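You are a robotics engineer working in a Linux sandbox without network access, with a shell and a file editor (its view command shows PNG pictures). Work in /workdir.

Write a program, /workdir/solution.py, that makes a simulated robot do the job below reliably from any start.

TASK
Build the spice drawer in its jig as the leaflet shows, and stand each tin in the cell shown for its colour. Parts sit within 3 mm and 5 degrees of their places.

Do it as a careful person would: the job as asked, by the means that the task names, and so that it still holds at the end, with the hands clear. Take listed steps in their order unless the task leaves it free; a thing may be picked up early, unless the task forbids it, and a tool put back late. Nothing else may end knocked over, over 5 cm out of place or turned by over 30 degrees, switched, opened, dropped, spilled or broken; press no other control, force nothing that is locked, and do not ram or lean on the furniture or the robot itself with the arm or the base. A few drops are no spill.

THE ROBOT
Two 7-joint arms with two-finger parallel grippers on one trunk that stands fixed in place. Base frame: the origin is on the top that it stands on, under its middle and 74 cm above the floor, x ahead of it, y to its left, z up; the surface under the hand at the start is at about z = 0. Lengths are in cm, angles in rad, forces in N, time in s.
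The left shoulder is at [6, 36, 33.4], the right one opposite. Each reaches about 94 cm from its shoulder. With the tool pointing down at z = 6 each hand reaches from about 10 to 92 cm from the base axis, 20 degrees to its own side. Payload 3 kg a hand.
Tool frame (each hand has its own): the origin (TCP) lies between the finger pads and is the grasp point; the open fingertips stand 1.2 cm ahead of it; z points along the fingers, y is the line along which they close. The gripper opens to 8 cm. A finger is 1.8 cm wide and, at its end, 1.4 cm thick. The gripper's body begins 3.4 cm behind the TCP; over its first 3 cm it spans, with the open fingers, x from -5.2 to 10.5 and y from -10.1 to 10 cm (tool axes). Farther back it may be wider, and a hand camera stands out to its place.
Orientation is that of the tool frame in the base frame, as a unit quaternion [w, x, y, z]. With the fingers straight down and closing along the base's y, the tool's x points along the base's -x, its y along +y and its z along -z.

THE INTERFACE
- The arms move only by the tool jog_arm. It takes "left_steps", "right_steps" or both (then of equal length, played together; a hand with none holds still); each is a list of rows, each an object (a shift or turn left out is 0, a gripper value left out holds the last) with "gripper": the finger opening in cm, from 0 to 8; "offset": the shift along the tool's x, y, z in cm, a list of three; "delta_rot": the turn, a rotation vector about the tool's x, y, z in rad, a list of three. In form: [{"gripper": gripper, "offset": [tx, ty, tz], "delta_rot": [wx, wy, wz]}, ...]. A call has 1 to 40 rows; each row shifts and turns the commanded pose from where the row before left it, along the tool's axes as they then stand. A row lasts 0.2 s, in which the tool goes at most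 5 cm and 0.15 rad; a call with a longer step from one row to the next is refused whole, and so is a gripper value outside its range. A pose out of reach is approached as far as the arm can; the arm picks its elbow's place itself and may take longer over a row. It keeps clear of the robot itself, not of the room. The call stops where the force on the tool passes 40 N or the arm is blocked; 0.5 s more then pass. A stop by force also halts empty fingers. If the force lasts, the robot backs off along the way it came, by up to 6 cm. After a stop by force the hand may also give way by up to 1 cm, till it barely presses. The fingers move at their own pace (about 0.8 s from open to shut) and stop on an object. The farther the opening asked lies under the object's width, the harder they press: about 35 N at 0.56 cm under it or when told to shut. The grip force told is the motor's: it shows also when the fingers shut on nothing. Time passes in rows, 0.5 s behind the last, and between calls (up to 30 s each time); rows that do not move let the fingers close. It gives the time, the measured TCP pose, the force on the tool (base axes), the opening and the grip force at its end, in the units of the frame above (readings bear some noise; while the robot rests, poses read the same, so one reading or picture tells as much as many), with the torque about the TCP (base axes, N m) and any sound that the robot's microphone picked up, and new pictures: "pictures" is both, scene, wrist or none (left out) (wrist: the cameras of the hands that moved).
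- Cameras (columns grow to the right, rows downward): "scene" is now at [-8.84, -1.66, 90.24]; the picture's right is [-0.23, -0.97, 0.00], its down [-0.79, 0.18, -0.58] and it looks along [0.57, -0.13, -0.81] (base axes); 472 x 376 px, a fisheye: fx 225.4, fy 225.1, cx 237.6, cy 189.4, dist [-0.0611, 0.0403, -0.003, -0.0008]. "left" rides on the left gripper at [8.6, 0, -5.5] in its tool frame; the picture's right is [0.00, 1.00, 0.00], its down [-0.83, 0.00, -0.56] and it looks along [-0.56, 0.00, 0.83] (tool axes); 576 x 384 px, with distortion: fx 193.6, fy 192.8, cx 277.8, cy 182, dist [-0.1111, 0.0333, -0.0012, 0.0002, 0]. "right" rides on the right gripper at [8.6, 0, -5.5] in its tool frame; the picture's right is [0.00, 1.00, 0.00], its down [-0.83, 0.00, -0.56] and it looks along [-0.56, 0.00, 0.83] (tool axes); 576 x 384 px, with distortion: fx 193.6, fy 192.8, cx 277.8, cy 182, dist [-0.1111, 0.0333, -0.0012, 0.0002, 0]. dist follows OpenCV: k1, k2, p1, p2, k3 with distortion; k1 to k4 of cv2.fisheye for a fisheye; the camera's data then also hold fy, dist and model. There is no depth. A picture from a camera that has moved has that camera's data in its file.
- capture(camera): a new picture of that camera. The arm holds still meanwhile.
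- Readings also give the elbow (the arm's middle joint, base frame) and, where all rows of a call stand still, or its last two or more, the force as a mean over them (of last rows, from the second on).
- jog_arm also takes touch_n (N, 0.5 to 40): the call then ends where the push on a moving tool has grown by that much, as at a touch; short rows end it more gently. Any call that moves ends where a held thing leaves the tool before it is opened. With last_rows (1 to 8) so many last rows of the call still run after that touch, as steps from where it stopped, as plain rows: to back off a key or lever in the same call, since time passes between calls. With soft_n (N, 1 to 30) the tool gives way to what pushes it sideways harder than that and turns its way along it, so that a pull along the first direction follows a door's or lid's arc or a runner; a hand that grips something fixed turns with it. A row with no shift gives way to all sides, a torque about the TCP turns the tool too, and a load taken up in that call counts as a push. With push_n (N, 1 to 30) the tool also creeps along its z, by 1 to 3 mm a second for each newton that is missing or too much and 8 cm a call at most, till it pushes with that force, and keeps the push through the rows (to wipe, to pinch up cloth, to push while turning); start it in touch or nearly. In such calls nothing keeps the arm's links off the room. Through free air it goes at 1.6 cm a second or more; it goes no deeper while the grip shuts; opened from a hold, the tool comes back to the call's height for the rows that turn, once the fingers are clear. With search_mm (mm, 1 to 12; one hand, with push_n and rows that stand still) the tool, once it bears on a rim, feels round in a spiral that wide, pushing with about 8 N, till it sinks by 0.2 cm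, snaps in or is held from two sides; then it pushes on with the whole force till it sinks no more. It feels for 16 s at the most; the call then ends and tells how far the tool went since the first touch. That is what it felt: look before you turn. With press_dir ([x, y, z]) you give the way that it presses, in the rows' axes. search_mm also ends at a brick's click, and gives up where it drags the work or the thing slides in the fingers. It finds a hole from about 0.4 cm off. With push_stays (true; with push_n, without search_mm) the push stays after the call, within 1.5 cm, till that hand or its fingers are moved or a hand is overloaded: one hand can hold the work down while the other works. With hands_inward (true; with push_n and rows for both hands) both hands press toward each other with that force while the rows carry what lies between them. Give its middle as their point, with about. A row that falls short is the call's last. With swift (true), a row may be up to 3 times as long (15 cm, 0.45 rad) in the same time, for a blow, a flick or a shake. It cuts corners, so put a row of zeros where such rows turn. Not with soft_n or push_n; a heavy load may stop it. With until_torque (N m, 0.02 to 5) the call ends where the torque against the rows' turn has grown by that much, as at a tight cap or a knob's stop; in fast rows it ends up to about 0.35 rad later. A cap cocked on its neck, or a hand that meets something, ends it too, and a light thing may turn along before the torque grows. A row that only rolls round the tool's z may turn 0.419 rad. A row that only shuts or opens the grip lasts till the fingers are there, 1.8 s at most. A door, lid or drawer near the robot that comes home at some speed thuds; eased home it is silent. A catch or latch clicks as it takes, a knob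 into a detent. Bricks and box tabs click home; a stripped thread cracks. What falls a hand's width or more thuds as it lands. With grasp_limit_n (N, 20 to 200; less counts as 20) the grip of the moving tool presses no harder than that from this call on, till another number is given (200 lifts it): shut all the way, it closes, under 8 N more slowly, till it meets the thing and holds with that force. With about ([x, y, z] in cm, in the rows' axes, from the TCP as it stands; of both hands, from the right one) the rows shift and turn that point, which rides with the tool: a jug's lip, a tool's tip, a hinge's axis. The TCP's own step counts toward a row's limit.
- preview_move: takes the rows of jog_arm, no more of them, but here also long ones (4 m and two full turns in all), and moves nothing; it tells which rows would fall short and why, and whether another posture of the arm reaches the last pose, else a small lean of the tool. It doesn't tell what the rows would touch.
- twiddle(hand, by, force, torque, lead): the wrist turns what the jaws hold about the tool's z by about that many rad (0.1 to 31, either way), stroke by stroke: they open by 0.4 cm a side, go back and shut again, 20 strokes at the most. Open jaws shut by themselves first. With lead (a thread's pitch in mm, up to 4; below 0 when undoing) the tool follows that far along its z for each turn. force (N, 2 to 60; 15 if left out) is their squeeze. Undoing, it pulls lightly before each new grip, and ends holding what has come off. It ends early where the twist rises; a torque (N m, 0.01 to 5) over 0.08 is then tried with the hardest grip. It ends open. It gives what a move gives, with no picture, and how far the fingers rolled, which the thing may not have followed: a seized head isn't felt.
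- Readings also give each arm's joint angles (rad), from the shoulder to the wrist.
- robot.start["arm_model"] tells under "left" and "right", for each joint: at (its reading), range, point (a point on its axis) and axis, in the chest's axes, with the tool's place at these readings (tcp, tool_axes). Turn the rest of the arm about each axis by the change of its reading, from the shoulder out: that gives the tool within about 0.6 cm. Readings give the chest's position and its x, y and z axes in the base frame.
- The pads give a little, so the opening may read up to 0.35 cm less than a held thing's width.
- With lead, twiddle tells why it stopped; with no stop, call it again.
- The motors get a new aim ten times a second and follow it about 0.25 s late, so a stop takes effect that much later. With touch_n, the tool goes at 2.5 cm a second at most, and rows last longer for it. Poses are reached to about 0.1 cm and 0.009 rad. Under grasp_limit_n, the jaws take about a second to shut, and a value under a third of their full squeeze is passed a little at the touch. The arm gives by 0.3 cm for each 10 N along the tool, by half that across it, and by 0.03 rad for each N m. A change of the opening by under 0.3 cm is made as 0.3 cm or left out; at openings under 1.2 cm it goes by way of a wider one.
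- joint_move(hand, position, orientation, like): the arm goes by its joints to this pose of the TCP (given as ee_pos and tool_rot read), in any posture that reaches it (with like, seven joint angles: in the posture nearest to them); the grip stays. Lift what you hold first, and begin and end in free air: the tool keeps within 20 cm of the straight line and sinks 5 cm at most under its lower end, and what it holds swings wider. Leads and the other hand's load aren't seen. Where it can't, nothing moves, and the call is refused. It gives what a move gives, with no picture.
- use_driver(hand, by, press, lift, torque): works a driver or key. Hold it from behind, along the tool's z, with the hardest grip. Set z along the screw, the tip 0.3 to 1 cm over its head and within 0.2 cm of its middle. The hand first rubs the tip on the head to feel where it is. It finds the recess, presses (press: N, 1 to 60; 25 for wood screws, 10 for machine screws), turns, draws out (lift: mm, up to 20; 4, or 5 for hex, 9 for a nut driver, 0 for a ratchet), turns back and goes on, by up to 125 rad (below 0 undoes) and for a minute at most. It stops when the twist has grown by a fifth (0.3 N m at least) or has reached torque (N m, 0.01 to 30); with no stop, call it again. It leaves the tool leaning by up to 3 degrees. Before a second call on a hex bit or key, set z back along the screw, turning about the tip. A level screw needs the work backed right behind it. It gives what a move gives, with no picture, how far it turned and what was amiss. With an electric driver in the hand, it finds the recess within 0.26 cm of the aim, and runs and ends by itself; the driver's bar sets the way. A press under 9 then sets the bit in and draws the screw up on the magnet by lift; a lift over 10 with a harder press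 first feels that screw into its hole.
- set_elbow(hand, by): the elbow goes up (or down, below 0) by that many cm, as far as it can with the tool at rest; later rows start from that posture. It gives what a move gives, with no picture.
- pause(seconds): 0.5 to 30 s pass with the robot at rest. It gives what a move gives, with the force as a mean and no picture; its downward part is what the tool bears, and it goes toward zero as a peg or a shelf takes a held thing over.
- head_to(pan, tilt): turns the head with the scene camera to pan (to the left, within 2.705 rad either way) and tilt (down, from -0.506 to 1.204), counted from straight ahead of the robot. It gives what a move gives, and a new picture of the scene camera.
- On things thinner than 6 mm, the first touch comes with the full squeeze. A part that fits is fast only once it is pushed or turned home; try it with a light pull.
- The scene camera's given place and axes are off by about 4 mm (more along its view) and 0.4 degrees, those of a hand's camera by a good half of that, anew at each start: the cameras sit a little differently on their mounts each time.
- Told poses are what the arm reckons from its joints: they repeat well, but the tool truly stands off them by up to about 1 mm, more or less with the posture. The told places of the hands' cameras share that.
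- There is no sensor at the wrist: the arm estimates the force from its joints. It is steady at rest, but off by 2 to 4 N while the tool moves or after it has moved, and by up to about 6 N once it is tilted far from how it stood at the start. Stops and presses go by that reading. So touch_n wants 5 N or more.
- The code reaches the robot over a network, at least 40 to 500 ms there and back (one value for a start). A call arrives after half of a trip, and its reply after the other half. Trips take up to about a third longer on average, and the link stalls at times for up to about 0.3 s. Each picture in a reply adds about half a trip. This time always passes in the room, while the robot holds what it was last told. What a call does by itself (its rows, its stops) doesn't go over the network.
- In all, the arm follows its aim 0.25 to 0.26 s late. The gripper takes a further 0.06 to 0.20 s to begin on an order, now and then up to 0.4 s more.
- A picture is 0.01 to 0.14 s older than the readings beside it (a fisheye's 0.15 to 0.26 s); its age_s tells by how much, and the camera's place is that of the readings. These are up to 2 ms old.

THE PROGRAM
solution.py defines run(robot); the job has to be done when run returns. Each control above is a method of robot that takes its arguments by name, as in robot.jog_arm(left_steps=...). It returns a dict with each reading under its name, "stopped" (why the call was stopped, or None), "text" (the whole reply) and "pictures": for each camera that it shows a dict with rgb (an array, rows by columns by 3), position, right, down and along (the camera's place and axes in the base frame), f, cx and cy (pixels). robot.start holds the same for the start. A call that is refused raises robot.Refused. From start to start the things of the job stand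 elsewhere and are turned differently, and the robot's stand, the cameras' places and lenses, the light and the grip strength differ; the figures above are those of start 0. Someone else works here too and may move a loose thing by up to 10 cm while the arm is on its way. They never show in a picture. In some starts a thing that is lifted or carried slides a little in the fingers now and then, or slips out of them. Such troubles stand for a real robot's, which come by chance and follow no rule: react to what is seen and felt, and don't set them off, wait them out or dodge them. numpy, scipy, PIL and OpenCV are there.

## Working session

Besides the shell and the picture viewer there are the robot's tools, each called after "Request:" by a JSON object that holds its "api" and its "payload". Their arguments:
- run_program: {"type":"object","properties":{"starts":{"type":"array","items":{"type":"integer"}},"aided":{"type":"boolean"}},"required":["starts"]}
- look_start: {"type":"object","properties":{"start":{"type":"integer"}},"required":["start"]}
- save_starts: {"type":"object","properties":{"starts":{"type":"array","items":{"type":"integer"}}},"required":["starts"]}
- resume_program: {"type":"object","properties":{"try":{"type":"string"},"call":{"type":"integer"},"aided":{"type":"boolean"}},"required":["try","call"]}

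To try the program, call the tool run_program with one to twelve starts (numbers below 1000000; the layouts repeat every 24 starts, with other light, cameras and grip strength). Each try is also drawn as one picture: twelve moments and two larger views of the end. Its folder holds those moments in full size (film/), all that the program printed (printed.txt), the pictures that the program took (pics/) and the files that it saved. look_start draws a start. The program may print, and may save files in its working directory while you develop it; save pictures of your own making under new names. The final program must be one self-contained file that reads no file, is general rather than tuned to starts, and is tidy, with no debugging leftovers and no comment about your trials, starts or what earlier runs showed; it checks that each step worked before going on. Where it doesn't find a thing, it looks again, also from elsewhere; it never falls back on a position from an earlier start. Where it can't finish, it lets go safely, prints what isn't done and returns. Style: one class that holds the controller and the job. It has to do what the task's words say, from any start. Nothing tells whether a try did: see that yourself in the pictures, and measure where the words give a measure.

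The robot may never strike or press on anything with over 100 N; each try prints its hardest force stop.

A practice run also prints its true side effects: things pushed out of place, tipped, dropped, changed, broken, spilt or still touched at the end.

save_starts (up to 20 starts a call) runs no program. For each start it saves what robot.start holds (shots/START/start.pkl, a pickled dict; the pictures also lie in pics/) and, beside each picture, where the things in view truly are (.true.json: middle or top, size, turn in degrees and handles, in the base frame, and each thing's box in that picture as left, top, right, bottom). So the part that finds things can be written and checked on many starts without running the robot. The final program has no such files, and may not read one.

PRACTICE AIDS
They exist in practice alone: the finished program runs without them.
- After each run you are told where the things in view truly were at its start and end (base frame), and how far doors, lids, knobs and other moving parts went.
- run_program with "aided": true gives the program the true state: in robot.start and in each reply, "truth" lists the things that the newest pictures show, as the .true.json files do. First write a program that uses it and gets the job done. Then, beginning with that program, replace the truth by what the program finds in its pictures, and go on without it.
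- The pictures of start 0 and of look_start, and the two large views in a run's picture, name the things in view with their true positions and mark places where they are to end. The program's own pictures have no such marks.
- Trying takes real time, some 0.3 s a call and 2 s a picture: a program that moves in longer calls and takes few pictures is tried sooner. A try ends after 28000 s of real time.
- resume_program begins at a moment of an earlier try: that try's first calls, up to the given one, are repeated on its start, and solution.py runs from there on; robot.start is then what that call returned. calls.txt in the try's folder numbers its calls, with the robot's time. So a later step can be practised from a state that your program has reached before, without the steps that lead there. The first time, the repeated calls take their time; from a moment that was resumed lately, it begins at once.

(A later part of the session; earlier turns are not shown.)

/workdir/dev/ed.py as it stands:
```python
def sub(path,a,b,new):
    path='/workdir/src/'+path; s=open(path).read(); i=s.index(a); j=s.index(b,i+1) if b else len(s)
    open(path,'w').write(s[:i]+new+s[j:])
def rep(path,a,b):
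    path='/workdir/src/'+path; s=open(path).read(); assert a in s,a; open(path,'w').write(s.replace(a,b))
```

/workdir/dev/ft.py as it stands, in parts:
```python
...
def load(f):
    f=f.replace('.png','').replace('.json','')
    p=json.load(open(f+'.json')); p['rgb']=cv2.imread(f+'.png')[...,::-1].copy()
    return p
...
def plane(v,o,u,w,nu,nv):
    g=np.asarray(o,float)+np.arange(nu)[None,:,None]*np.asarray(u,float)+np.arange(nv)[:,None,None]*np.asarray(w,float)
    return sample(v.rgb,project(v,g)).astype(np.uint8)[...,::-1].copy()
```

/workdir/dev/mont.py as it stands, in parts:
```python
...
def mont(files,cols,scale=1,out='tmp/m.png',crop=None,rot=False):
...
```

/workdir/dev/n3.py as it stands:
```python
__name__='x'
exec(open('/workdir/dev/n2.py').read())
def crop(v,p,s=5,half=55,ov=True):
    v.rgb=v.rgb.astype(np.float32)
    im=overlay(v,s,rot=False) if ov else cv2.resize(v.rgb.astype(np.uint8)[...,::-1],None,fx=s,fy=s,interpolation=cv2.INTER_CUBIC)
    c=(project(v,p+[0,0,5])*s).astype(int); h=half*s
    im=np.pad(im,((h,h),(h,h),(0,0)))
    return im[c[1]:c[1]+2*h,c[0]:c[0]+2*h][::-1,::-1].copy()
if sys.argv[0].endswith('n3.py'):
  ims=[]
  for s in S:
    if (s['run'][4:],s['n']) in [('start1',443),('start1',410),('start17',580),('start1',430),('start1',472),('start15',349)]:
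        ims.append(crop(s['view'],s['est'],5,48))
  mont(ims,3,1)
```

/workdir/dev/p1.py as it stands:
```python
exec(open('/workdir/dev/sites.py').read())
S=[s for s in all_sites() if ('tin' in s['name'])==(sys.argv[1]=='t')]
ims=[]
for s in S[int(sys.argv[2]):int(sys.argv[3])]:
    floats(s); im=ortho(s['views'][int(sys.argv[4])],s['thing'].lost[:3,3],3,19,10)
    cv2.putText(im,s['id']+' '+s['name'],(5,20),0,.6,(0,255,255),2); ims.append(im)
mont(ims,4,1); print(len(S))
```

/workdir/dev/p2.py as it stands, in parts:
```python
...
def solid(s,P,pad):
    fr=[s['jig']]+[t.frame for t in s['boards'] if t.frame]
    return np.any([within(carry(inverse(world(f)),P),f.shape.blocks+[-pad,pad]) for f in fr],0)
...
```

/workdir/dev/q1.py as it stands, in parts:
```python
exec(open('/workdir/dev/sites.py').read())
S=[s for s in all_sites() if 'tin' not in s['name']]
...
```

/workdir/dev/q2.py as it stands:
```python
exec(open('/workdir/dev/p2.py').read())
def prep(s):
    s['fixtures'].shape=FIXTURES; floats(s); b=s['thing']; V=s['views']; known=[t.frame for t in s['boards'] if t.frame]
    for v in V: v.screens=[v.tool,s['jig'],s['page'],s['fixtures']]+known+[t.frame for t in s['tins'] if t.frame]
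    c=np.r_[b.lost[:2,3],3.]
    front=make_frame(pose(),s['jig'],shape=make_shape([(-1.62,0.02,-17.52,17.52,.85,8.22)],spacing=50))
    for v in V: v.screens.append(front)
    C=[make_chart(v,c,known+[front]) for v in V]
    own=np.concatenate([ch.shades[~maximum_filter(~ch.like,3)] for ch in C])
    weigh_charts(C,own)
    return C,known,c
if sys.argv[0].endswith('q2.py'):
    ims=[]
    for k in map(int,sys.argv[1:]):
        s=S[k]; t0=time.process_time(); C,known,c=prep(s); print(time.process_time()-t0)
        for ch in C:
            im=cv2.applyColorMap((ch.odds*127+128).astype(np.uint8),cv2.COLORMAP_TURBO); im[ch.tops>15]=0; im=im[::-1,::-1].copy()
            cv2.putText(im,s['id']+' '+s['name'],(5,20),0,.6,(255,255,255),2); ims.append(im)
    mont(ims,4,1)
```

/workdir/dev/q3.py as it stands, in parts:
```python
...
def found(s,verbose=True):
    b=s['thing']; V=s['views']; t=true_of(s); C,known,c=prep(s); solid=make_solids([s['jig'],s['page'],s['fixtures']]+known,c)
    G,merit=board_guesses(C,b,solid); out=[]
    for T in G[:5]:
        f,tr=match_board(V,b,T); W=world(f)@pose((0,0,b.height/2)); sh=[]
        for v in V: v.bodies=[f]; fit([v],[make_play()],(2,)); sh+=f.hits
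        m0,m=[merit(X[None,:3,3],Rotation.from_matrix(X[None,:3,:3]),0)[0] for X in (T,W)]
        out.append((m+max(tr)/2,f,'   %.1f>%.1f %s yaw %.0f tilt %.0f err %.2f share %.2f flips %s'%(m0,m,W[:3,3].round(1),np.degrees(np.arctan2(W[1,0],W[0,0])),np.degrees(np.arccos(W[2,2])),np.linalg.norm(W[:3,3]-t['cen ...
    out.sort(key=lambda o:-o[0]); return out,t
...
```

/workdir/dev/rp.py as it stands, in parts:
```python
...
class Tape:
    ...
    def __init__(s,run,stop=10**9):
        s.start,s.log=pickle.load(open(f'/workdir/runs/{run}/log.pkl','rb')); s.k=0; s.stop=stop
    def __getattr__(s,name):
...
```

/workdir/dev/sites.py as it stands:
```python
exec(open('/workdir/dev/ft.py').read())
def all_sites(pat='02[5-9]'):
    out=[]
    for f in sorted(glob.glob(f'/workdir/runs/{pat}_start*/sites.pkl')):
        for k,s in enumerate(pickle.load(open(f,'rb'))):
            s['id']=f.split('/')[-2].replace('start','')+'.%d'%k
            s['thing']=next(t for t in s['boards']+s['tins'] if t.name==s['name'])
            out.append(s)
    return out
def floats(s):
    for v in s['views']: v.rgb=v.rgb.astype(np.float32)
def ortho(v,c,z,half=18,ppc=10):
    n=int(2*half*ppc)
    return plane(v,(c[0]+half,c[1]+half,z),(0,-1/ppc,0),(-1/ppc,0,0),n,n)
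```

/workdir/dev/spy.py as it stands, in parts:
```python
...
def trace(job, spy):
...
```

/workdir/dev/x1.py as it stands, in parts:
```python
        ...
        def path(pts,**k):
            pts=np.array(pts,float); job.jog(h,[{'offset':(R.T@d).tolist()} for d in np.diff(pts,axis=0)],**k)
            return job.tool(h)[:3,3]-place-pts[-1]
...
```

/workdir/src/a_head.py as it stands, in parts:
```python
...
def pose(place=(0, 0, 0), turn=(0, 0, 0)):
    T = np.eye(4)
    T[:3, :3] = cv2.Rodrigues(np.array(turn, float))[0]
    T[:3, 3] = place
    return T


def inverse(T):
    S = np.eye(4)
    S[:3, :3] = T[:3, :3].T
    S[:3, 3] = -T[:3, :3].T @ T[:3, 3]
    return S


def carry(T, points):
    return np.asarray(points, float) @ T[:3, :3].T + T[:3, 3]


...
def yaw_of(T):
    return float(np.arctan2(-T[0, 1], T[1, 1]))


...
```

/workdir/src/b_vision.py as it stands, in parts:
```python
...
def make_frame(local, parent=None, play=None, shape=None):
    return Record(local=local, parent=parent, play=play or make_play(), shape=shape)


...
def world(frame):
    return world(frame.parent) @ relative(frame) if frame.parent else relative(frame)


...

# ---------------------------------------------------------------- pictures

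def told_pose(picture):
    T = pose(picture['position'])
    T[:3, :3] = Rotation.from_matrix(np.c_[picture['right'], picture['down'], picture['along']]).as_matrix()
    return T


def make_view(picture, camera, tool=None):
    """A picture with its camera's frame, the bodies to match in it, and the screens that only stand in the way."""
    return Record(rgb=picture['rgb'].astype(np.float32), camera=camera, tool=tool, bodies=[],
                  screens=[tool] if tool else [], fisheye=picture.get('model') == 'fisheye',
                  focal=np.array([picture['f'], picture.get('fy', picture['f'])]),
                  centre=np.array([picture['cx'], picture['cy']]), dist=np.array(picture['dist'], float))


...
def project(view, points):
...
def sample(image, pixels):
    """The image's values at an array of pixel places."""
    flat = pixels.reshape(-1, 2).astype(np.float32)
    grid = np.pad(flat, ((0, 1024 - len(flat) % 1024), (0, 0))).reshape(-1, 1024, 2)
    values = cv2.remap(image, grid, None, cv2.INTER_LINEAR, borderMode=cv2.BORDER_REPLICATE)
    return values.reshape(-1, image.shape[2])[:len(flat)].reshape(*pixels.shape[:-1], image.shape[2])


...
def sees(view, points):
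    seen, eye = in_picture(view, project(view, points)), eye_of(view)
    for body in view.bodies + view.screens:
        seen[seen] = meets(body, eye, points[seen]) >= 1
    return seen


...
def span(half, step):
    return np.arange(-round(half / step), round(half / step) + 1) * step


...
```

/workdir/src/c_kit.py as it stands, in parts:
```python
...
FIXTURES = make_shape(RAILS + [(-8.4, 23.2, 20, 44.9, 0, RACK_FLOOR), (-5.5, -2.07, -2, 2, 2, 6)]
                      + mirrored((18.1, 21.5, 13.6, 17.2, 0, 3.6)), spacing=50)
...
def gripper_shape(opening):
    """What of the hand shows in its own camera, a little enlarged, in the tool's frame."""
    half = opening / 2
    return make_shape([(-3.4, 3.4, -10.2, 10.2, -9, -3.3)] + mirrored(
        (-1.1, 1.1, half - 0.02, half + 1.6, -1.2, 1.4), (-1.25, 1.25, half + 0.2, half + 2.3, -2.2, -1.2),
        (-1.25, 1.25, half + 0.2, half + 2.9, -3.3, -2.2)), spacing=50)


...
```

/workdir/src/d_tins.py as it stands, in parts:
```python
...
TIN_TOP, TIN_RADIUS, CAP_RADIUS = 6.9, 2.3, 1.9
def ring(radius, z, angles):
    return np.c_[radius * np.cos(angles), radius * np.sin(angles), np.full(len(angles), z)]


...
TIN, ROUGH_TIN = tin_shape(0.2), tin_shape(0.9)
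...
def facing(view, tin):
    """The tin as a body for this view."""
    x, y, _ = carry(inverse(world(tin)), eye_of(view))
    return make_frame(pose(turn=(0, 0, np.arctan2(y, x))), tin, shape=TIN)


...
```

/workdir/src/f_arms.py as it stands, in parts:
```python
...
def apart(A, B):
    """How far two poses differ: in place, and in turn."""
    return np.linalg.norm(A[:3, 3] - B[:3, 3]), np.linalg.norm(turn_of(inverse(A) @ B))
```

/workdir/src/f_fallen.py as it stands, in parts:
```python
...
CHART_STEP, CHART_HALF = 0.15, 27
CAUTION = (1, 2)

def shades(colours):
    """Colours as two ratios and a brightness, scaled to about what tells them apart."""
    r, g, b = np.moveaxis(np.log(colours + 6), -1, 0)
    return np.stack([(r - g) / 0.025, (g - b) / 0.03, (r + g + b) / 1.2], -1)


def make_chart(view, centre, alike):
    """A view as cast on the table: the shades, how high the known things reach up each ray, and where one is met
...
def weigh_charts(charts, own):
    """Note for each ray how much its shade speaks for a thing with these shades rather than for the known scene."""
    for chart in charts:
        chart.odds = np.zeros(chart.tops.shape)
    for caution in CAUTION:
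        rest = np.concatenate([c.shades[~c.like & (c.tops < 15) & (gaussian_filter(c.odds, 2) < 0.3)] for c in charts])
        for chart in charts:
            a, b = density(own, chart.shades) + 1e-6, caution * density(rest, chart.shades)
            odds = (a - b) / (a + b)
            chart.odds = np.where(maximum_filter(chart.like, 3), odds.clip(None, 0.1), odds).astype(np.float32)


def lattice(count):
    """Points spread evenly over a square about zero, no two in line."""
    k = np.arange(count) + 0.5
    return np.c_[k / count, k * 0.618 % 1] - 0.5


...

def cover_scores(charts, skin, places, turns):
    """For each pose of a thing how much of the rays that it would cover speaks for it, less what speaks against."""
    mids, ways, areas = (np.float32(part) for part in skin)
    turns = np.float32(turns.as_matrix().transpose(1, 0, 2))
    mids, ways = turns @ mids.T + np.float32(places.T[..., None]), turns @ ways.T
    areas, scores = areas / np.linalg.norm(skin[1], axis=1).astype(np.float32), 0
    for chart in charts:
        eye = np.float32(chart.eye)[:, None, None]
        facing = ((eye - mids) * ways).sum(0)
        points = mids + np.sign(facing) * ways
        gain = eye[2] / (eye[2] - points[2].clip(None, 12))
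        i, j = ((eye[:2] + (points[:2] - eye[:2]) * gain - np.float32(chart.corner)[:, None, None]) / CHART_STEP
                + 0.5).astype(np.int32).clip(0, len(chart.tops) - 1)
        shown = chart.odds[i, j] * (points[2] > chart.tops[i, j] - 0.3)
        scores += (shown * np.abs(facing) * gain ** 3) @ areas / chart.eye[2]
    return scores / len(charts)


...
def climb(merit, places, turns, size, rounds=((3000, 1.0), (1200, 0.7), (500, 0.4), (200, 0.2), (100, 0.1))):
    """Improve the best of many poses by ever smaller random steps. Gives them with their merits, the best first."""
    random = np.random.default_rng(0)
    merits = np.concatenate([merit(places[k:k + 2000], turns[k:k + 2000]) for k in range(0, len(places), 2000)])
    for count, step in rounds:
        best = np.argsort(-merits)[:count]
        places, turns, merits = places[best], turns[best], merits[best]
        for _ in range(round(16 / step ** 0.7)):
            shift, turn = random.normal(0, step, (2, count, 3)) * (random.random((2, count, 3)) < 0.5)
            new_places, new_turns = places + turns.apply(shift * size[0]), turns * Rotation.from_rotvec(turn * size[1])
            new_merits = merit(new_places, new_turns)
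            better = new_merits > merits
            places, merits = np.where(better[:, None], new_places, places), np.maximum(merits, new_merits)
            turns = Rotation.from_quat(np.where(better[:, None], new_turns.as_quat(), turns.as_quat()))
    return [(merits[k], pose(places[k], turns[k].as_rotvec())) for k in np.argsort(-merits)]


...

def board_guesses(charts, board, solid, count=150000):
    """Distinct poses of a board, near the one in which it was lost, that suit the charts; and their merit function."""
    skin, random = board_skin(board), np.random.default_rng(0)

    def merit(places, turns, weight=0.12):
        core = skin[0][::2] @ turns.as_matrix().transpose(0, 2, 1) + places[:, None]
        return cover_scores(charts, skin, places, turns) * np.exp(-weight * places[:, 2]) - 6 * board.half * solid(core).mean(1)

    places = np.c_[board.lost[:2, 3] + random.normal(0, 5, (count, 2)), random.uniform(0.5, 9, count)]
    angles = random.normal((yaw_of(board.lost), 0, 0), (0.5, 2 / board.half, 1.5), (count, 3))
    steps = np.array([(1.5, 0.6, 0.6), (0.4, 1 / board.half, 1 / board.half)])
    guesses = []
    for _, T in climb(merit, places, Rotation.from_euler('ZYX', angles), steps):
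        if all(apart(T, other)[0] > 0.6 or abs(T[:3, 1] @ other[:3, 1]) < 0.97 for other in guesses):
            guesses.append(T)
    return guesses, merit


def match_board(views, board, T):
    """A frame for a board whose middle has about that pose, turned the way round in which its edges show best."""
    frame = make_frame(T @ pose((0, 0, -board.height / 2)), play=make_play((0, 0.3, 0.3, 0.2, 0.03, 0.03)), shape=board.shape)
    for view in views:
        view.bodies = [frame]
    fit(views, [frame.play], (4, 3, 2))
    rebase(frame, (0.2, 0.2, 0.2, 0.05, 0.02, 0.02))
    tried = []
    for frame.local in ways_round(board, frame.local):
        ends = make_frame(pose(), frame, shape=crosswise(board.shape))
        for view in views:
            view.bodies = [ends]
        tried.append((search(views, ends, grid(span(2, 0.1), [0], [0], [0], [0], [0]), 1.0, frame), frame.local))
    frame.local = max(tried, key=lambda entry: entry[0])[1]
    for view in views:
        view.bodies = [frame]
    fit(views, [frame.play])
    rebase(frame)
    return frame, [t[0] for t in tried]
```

View /workdir/tmp/m.png

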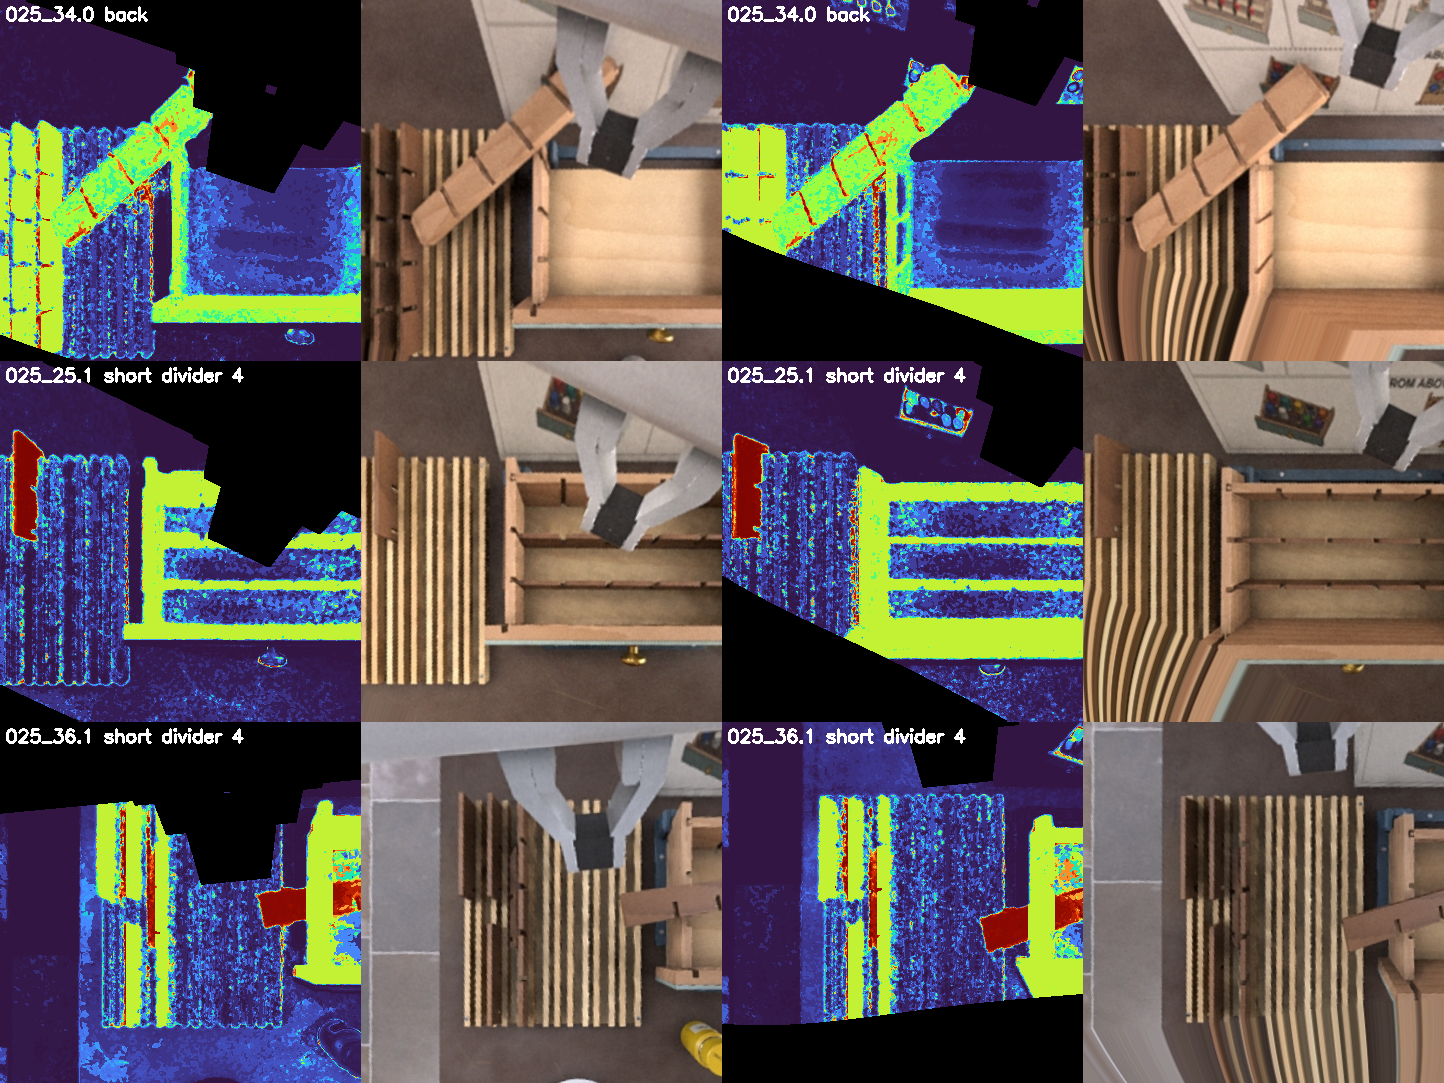

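```bash
cd /workdir/dev && export OMP_NUM_THREADS=1 OPENBLAS_NUM_THREADS=1 && python - <<'E'
from ed import *
rep('f_fallen.py',"chart.odds = np.zeros(chart.tops.shape)","chart.odds = -np.ones(chart.tops.shape)")
rep('f_fallen.py',"(gaussian_filter(c.odds, 2) < 0.3)","(gaussian_filter(c.odds, 2) < EXCL)")
rep('f_fallen.py',"CAUTION = (1, 2)","CAUTION = (1, 2); EXCL = 0")
E
for c in "CAUTION=(1,3);EXCL=-.1" "CAUTION=(.5,2,3);EXCL=.2"; do (python q3.py 0 "$c" > ../tmp/a.txt 2>&1 & python q3.py 1 "$c" > ../tmp/b.txt 2>&1; wait); echo $c; cat ../tmp/a.txt ../tmp/b.txt | cut -c1-130 | grep -E "short|34.0|27.0"; done
```

```text
CAUTION=(1,3);EXCL=-.1
24.1 short (0.0, 36)    23.9>21.1 [33.8 58.1  3. ] yaw 4 tilt 41 err 0.95 share 0.65 flips [-10. -21. -23. -18.]
26.1 short (0.0, 36)    34.6>31.7 [37.7 40.7  2.4] yaw 2 tilt 51 err 0.39 share 0.74 flips [ -5. -15. -24. -13.]
30.1 short (0.0, 36)    30.1>23.0 [36.1 37.7  2.5] yaw 2 tilt 67 err 0.73 share 0.57 flips [-19.  -6. -15. -19.]
36.1 short (0.0, 36)    18.6>16.8 [39.1 44.7  2.8] yaw 0 tilt 18 err 0.71 share 0.71 flips [ -3.  -8. -10.  -4.]
44.1 short (5.0, 90)    45.3>42.9 [38.4 38.9  2.2] yaw 4 tilt 90 err 0.09 share 0.94 flips [-11.  11.  -8. -12.]
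25.0 short (0.0, 9)    23.7>19.9 [48.4 39.6  2.3] yaw -180 tilt 15 err 0.27 share 0.85 flips [ -3. -15.  -6.  -2.]
25.1 short (-1.0, 0)    2.7>1.4 [40.7 23.2  1.9] yaw 179 tilt 0 err 0.71 share 0.73 flips [-0.  1. -4.  2.]
27.0 left  (-6.0, 90)    73.0>61.3 [41.8 30.6  2.7] yaw -6 tilt 90 err 0.06 share 0.80 flips [ -7.   8. -11.   6.]
27.1 short (0.0, 0)    18.5>13.5 [29.2 60.4  2.5] yaw -0 tilt 5 err 0.28 share 0.95 flips [  2.  -9. -14.  -2.]
31.0 short (2.0, 88)    54.6>49.6 [46.2 32.9  6.1] yaw 1 tilt 88 err 0.17 share 0.94 flips [35.  4.  8. 19.]
31.1 short (0.0, 0)    21.3>17.5 [38.6 55.7  2.5] yaw 180 tilt 8 err 0.18 share 0.70 flips [ -6. -15. -10.  -3.]
34.0 back (-52.0, 106)    93.2>81.3 [47.9 26.5  5.8] yaw -52 tilt 106 err 0.10 share 0.90 flips [77. -5. 77. -6.]
34.1 short None    14.7>13.2 [36.7 44.   3.6] yaw -0 tilt 0 err -1.00 share 0.94 flips [12. -6. -5. 12.]
38.0 front (-34.0, 0)    59.1>57.6 [39.5 22.8  3.6] yaw 145 tilt 0 err 0.16 share 0.78 flips [27.  0.  1. 32.]
38.1 short (0.0, 21)    20.4>15.9 [38.  36.5  3.5] yaw -0 tilt 22 err 0.21 share 0.75 flips [  1. -20. -15.  -4.]
CAUTION=(.5,2,3);EXCL=.2
24.1 short (0.0, 36)    20.6>17.2 [33.6 58.3  2.2] yaw -0 tilt 36 err 0.07 share 0.85 flips [-6. -6. -7. -8.]
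26.1 short (0.0, 36)    33.3>29.8 [37.7 40.7  2.4] yaw 2 tilt 52 err 0.40 share 0.74 flips [ -9. -16. -25. -14.]
30.1 short (0.0, 36)    27.7>24.9 [36.4 38.3  2.8] yaw 5 tilt 43 err 0.67 share 0.70 flips [ -8. -22. -14. -16.]
36.1 short (0.0, 36)    17.0>15.7 [39.1 44.8  2.6] yaw 1 tilt 18 err 0.58 share 0.65 flips [  1. -10.  -7.  -3.]
44.1 short (5.0, 90)    43.2>40.7 [38.4 39.   2.2] yaw 4 tilt 93 err 0.09 share 0.90 flips [ -9.  13. -10. -10.]
25.0 short (0.0, 9)    23.0>19.9 [48.4 39.6  2.3] yaw -180 tilt 14 err 0.26 share 0.84 flips [ -2. -14.  -6.  -1.]
25.1 short (-1.0, 0)    2.3>-0.5 [40.8 23.2  2. ] yaw 179 tilt 2 err 0.61 share 0.75 flips [-3. -2. -4.  2.]
27.0 left  (-6.0, 90)    61.0>48.8 [41.8 30.7  2.7] yaw -6 tilt 90 err 0.07 share 0.81 flips [ -8.   7. -12.   7.]
27.1 short (0.0, 0)    15.7>13.2 [29.2 60.8  2.4] yaw -0 tilt 5 err 0.11 share 0.96 flips [ 5. -2. -8.  4.]
31.0 short (2.0, 88)    52.3>47.0 [46.1 32.9  6.1] yaw 1 tilt 88 err 0.18 share 0.95 flips [35.  3.  8. 18.]
31.1 short (0.0, 0)    20.0>19.1 [38.6 55.5  2.5] yaw 180 tilt 1 err 0.22 share 0.83 flips [  1. -11.  -8.   4.]
34.0 back (-52.0, 106)    73.7>59.0 [47.9 26.5  5.8] yaw -52 tilt 106 err 0.10 share 0.90 flips [81. -5. 81. -6.]
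34.1 short None    13.3>11.9 [36.7 44.   3.6] yaw -0 tilt 1 err -1.00 share 0.94 flips [-9. 14. 10. -8.]
38.0 front (-34.0, 0)    56.9>54.7 [39.5 22.9  3.6] yaw 145 tilt 1 err 0.16 share 0.77 flips [28.  1.  2. 32.]
38.1 short (0.0, 21)    19.9>15.0 [38.  36.5  3.7] yaw 0 tilt 20 err 0.26 share 0.85 flips [  3. -17. -15.  -7.]
```

```bash
cd /workdir/dev && export OMP_NUM_THREADS=1 OPENBLAS_NUM_THREADS=1 && python - <<'E'
from ed import *
rep('f_fallen.py',"\nCAUTION = (1, 2); EXCL = 0","")
rep('f_fallen.py',"in CAUTION:","in (0.5, 2, 3):")
rep('f_fallen.py',"< EXCL","< 0.2")
E
python p1.py t 0 16 1
```

```text
33
```

View /workdir/tmp/m.png

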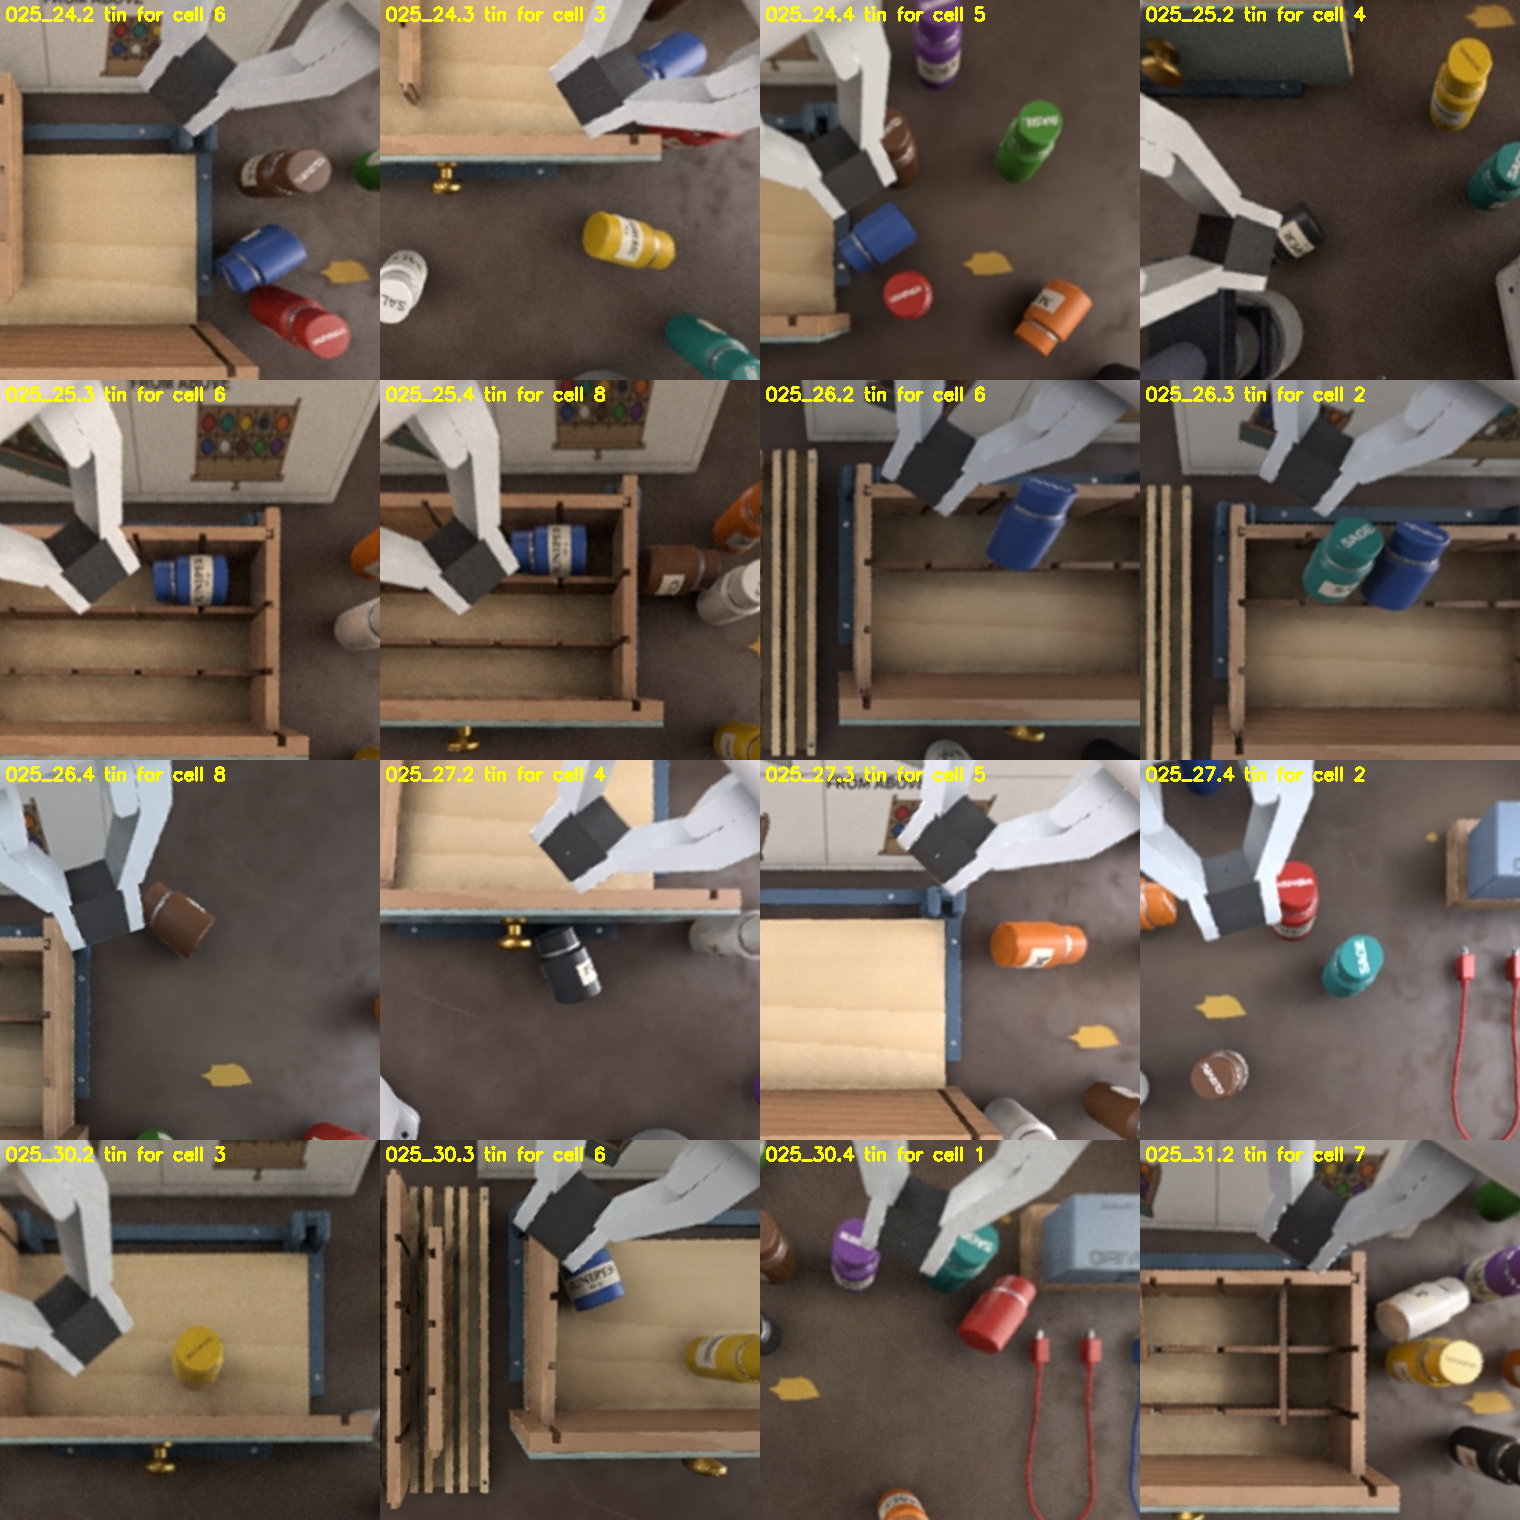

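```bash
cd /workdir/dev && export OMP_NUM_THREADS=1 OPENBLAS_NUM_THREADS=1 && cat n4.py | head -30 && python - <<'E'
from ed import *
sub('f_fallen.py','def board_guesses','def match_board','''def likely_poses(charts, skin, solid, lost, swing, count=150000):
    """Distinct poses of a thing's middle that suit the charts, sought about the one in which it was lost; and the
    measure by which they are judged."""
    random, half = np.random.default_rng(0), (np.abs(skin[0]) + np.abs(skin[1])).max(0)
    core = np.r_[skin[0] + 0.6 * skin[1], skin[0] - 0.6 * skin[1]][::3]

    def merit(places, turns, weight=0.12):
        clashes = solid(core @ turns.as_matrix().transpose(0, 2, 1) + places[:, None]).mean(1)
        return cover_scores(charts, skin, places, turns) * np.exp(-weight * places[:, 2]) - clashes * skin[2].sum()

    places = np.c_[random.laplace(lost[:2, 3], 4, (count, 2)), random.uniform(0.5, 9, count)]
    angles = random.laplace((yaw_of(lost), 0, 0), (swing, 1.5 / half[0], 1.5), (count, 3))
    steps, found = np.array([0.5 + half / 10, 1 / np.maximum(half[[1, 2, 0]], half[[2, 0, 1]])]), []
    for T in climb(merit, places, Rotation.from_euler('ZYX', angles), steps):
        if all(apart(T, other)[0] > 0.6 or abs(T[:3, 2] @ other[:3, 2]) < 0.97 for other in found):
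            found.append(T)
    return found, lambda T: merit(T[None, :3, 3], Rotation.from_matrix(T[None, :3, :3]), 0)[0] / skin[2].sum()


''')
rep('f_fallen.py',"return [(merits[k], pose(places[k], turns[k].as_rotvec())) for k in np.argsort(-merits)]","return [pose(places[k], turns[k].as_rotvec()) for k in np.argsort(-merits)]")
rep('f_fallen.py',"Gives them with their merits, the best first.","Gives them, the best first.")
rep('f_fallen.py',"def cover_scores","""def tin_skin():
    parts = []
    for radius, low, high, count in ((TIN_RADIUS, 0, 4.8, 40), (CAP_RADIUS, 4.8, TIN_TOP, 20)):
        u, v = (lattice(count) + 0.5).T
        parts.append((np.outer(low + u * (high - low), (0, 0, 1)), ring(radius, 0, np.pi * v),
                      np.full(count, np.pi * radius * (high - low) / count)))
    u, v = (lattice(24) + 0.5).T
    half = np.where(TIN_RADIUS * np.sqrt(u) < CAP_RADIUS, TIN_TOP, 4.8) / 2
    parts.append((ring(TIN_RADIUS * np.sqrt(u), half, 2 * np.pi * v), np.outer(half, (0, 0, 1)),
                  np.full(24, np.pi * TIN_RADIUS ** 2 / 24)))
    mids, ways, areas = map(np.concatenate, zip(*parts))
    return mids - (0, 0, TIN_TOP / 2), ways, areas


def cover_scores""")
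E
cat > q7.py <<'E'
exec(open('/workdir/dev/sites.py').read())
S=[s for s in all_sites() if 'tin' in s['name']]
NAMES='paprika sage turmeric pepper mace juniper salt cloves basil sumac'.split()
LOG={}
def pixels_of(s):
    f=f"/workdir/tmp/own_{s['id']}.pkl"
    if os.path.exists(f): return pickle.load(open(f,'rb'))
    run=s['id'].split('.')[0].replace('_','_start')
    if run not in LOG: LOG.clear(); LOG[run]=pickle.load(open(f'/workdir/runs/{run}/log.pkl','rb'))[1]
    log=LOG[run]; L=[l for l in open(f'/workdir/runs/{run}/trace.txt') if re.match(r'  #\d+ tin',l) and int(l.split()[0][1:])<s['n']][-1]
    n=int(L.split()[0][1:]); foot=np.array(L[L.index('[')+1:L.index(']')].split(),float); out=[]
    for k,(name,kw,r) in enumerate(log[:n]):
        if name=='capture' and kw['camera']!='scene' and (k==n-1 or k<30):
            p=dict(r['pictures'][kw['camera']]); p['rgb']=cv2.imdecode(p['rgb'],1); h=s['hands'][kw['camera']=='right']
            tool=make_frame(told_pose(p)@inverse(h.told),shape=gripper_shape(max(r[h.name+'_width'],.1))); v=make_view(p,make_frame(h.mount.local,tool,h.mount.play),tool)
            v.screens+=[s['jig'],s['page']]+[t.frame for t in s['tins'] if t.frame]
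            c=tin_pixels(v,make_frame(pose(foot),shape=TIN)); out.append(c)
    out=np.concatenate(out); pickle.dump(out,open(f,'wb')); return out
def tin_pixels(view,tin):
    angles=span(0.9,0.1)
    P=carry(world(facing(view,tin)),np.concatenate([ring(TIN_RADIUS+.05,z,angles) for z in (.6,1.4,2.2,3,3.8,4.3)]+[ring(CAP_RADIUS+.05,6.1,angles),ring(1.4,TIN_TOP,span(3,.2))]))
    P=P[sees(view,P)]; return sample(view.rgb,project(view,P))
def true_of(s): 
    return next((t for t in s['truth'] if NAMES[int(s['name'].split()[-1])-1] in t['name']),None)
def prep(s):
    s['fixtures'].shape=FIXTURES; floats(s); b=s['thing']; V=s['views']; known=[t.frame for t in s['boards']+s['tins'] if t.frame]
    for v in V: v.screens=[v.tool,s['jig'],s['page'],s['fixtures']]+known
    c=np.r_[b.lost[:2,3],3.]; C=[make_chart(v,c,[t.frame for t in s['tins'] if t.frame]) for v in V]
    own=shades(pixels_of(s)); own=np.concatenate([own*(k,k,1)+(0,0,d) for k in (.85,1,1.15) for d in (-1,0,1)])
    weigh_charts(C,own); return C,known,c
if sys.argv[0].endswith('q7.py'):
    ims=[]
    for k in map(int,sys.argv[1:]):
        s=S[k]; C,known,c=prep(s); ch=C[2]; v=s['views'][2]
        im=cv2.applyColorMap((ch.odds*127+128).astype(np.uint8),cv2.COLORMAP_TURBO); im[ch.tops>15]=0; im=im[::-1,::-1].copy()
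        cv2.putText(im,s['id']+' '+NAMES[int(s['name'].split()[-1])-1],(5,20),0,.6,(255,255,255),2); ims.append(im)
        ims.append(plane(v,(*(ch.corner+54),0),(0,-.15,0),(-.15,0,0),361,361))
    mont(ims,6,.7)
E
python q7.py 0 1 3 5 8 9 10 12 15 16 17 18 19 20 21
```

```text
__name__='x'
exec(open('/workdir/dev/n3.py').read())
def shape2(step,arcs,sides):
    points, axes = [], []
    for radius, z, mid, half in arcs:
        for angles in np.array_split(mid+span(half, step / radius), max(1,round(half * 1.3))):
            points.append(ring(radius, z, angles)); axes.append(ring(1, 0, angles + np.pi / 2))
    for radius, z, half in sides:
        for y in (-radius, radius):
            points.append(grid([0], [y], z + span(half, step))); axes.append(np.tile([0, 0, 1.0], (len(points[-1]), 1)))
    lines = np.repeat(np.arange(len(points)), [len(p) for p in points])
    return Record(points=np.concatenate(points), axes=np.concatenate(axes), lines=lines, blocks=TIN.blocks)
def sight(s,shape):
    v=s['view']; v.rgb=v.rgb.astype(np.float32); x,y,z=s['prior']; reach=.5 if s['built'] else 1.6
    v.bodies=[]; v.screens=[b for b in v.screens]
    feet=grid(x+span(reach,.1),y+span(reach,.1),[z])
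    eye=eye_of(v); sl=slopes_of(v,1.0)
    P=turned_to(eye,feet,shape.points)+feet[:,None]; A=turned_to(eye,feet,shape.axes)
    v.bodies=list(s['built']); vis=sees(v,P[len(P)//2])
    sc=support(v,P[:,vis],A[:,vis],sl).mean(1)
    f=make_frame(pose(feet[sc.argmax()]),play=make_play((.3,.3,.03,0,0,0)),shape=TIN)
    b=facing(v,f); b.shape=shape; v.bodies=[b]; keep=v.screens; v.screens=keep+list(s['built'])
    fit([v],[f.play],(2,2)); v.screens=keep
    return world(f)[:3,3],sc.max(),found_share(b)
def ev(shape,show=False):
    R=[]
    for s in S:
        t=s['truth']
        if not t or not (s['ok'] or s['built']): continue
        p,sc,sh=sight(s,shape); e=eye_of(s['view']); d=(e-p)[:2]; d/=np.linalg.norm(d); er=p[:2]-t['centre'][:2]; e0=s['est'][:2]-t['centre'][:2]Traceback (most recent call last):
  File "/workdir/dev/q7.py", line 34, in <module>
    s=S[k]; C,known,c=prep(s); ch=C[2]; v=s['views'][2]
                      ~~~~^^^
  File "/workdir/dev/q7.py", line 29, in prep
    own=shades(pixels_of(s)); own=np.concatenate([own*(k,k,1)+(0,0,d) for k in (.85,1,1.15) for d in (-1,0,1)])
               ~~~~~~~~~^^^
  File "/workdir/dev/q7.py", line 15, in pixels_of
    tool=make_frame(told_pose(p)@inverse(h.told),shape=gripper_shape(max(r[h.name+'_width'],.1))); v=make_view(p,make_frame(h.mount.local,tool,h.mount.play),tool)
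                                                                         ~^^^^^^^^^^^^^^^^^
KeyError: 'right_width'
```

View /workdir/tmp/m.png

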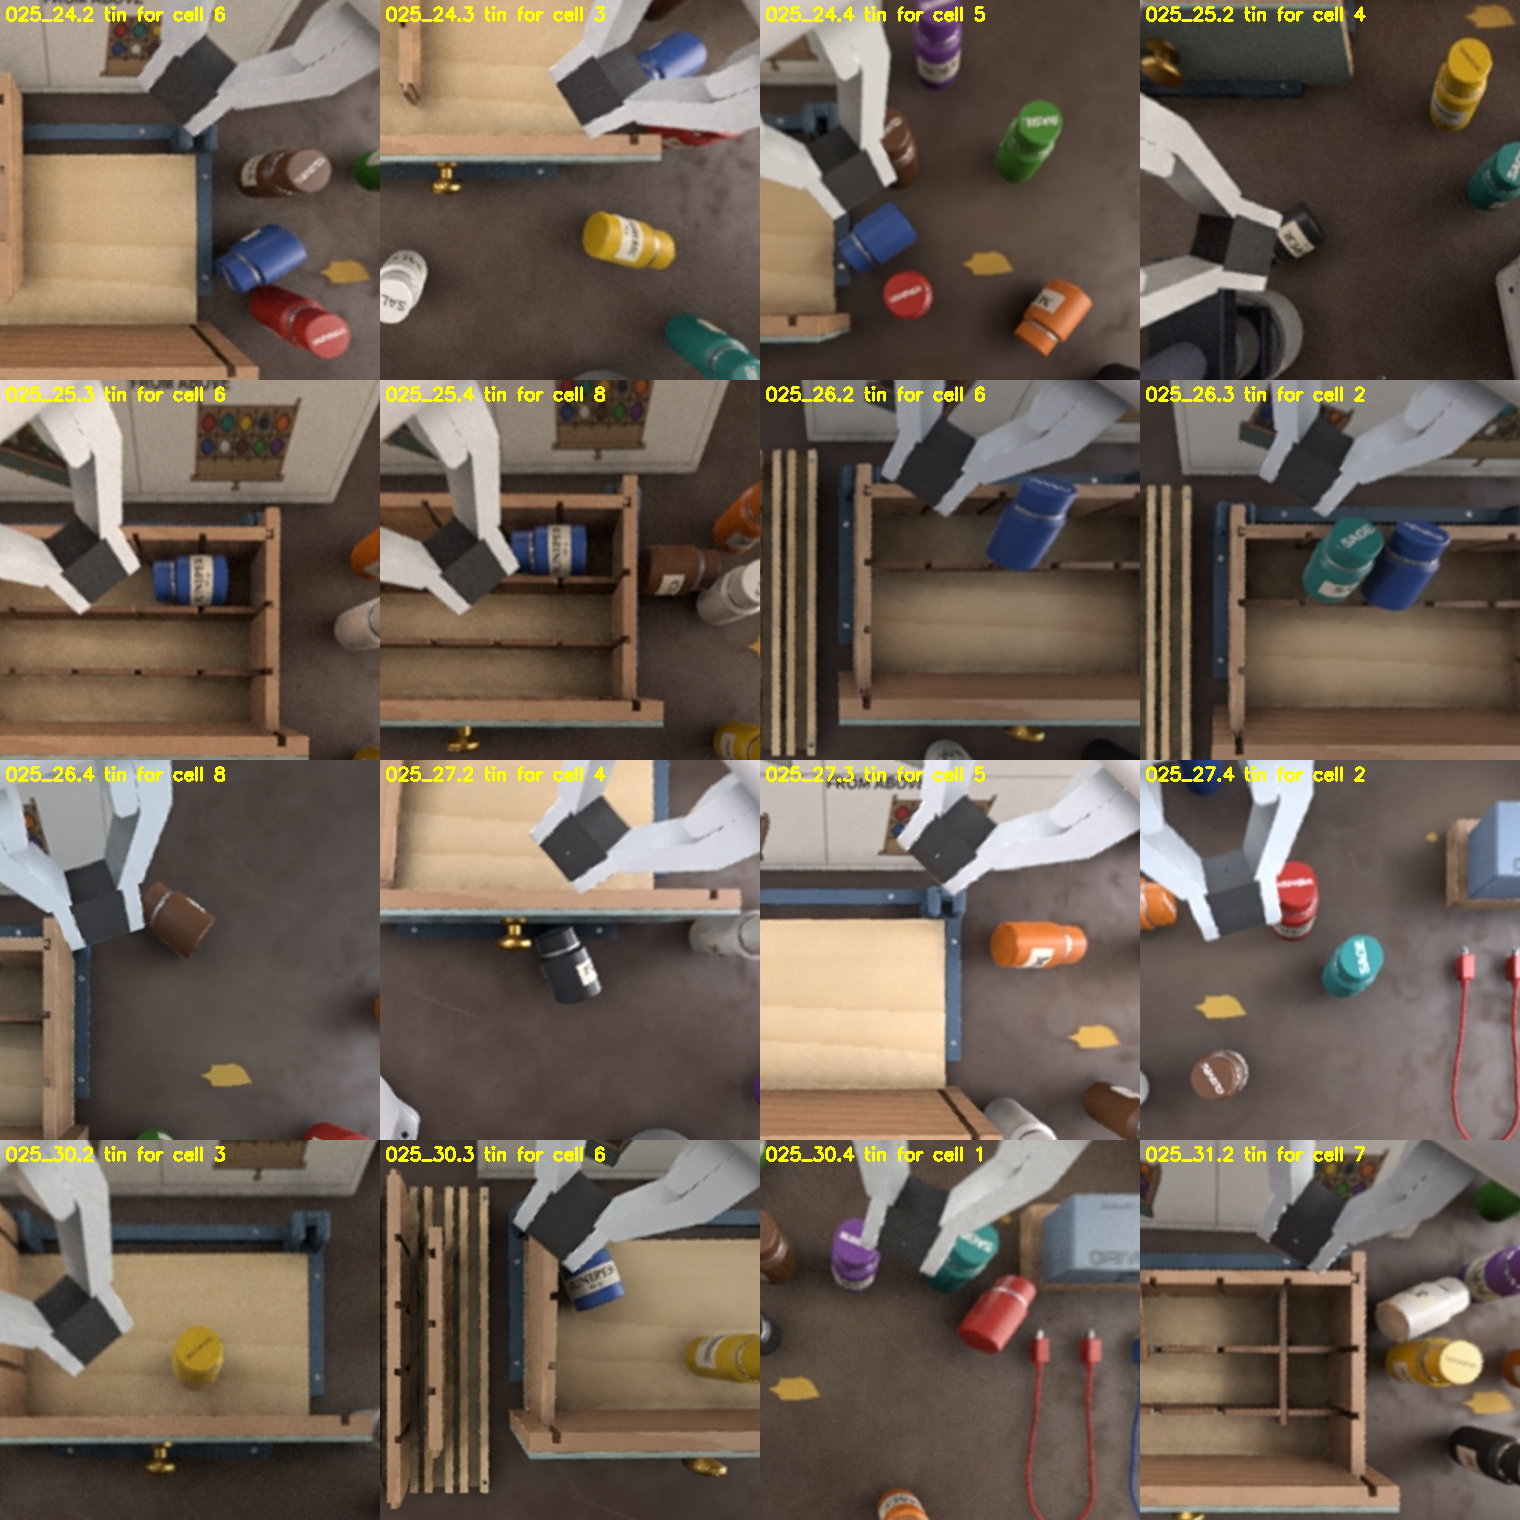

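```bash
cd /workdir/dev && export OMP_NUM_THREADS=1 OPENBLAS_NUM_THREADS=1 && sed -i "s/max(r\[h.name+'_width'\],.1)/5.6 if k==n-1 else .1/" q7.py && python q7.py 0 1 3 5 8 9 10 12 15 16 17 18 19 20 21 && echo ok
```

```text
ok
```

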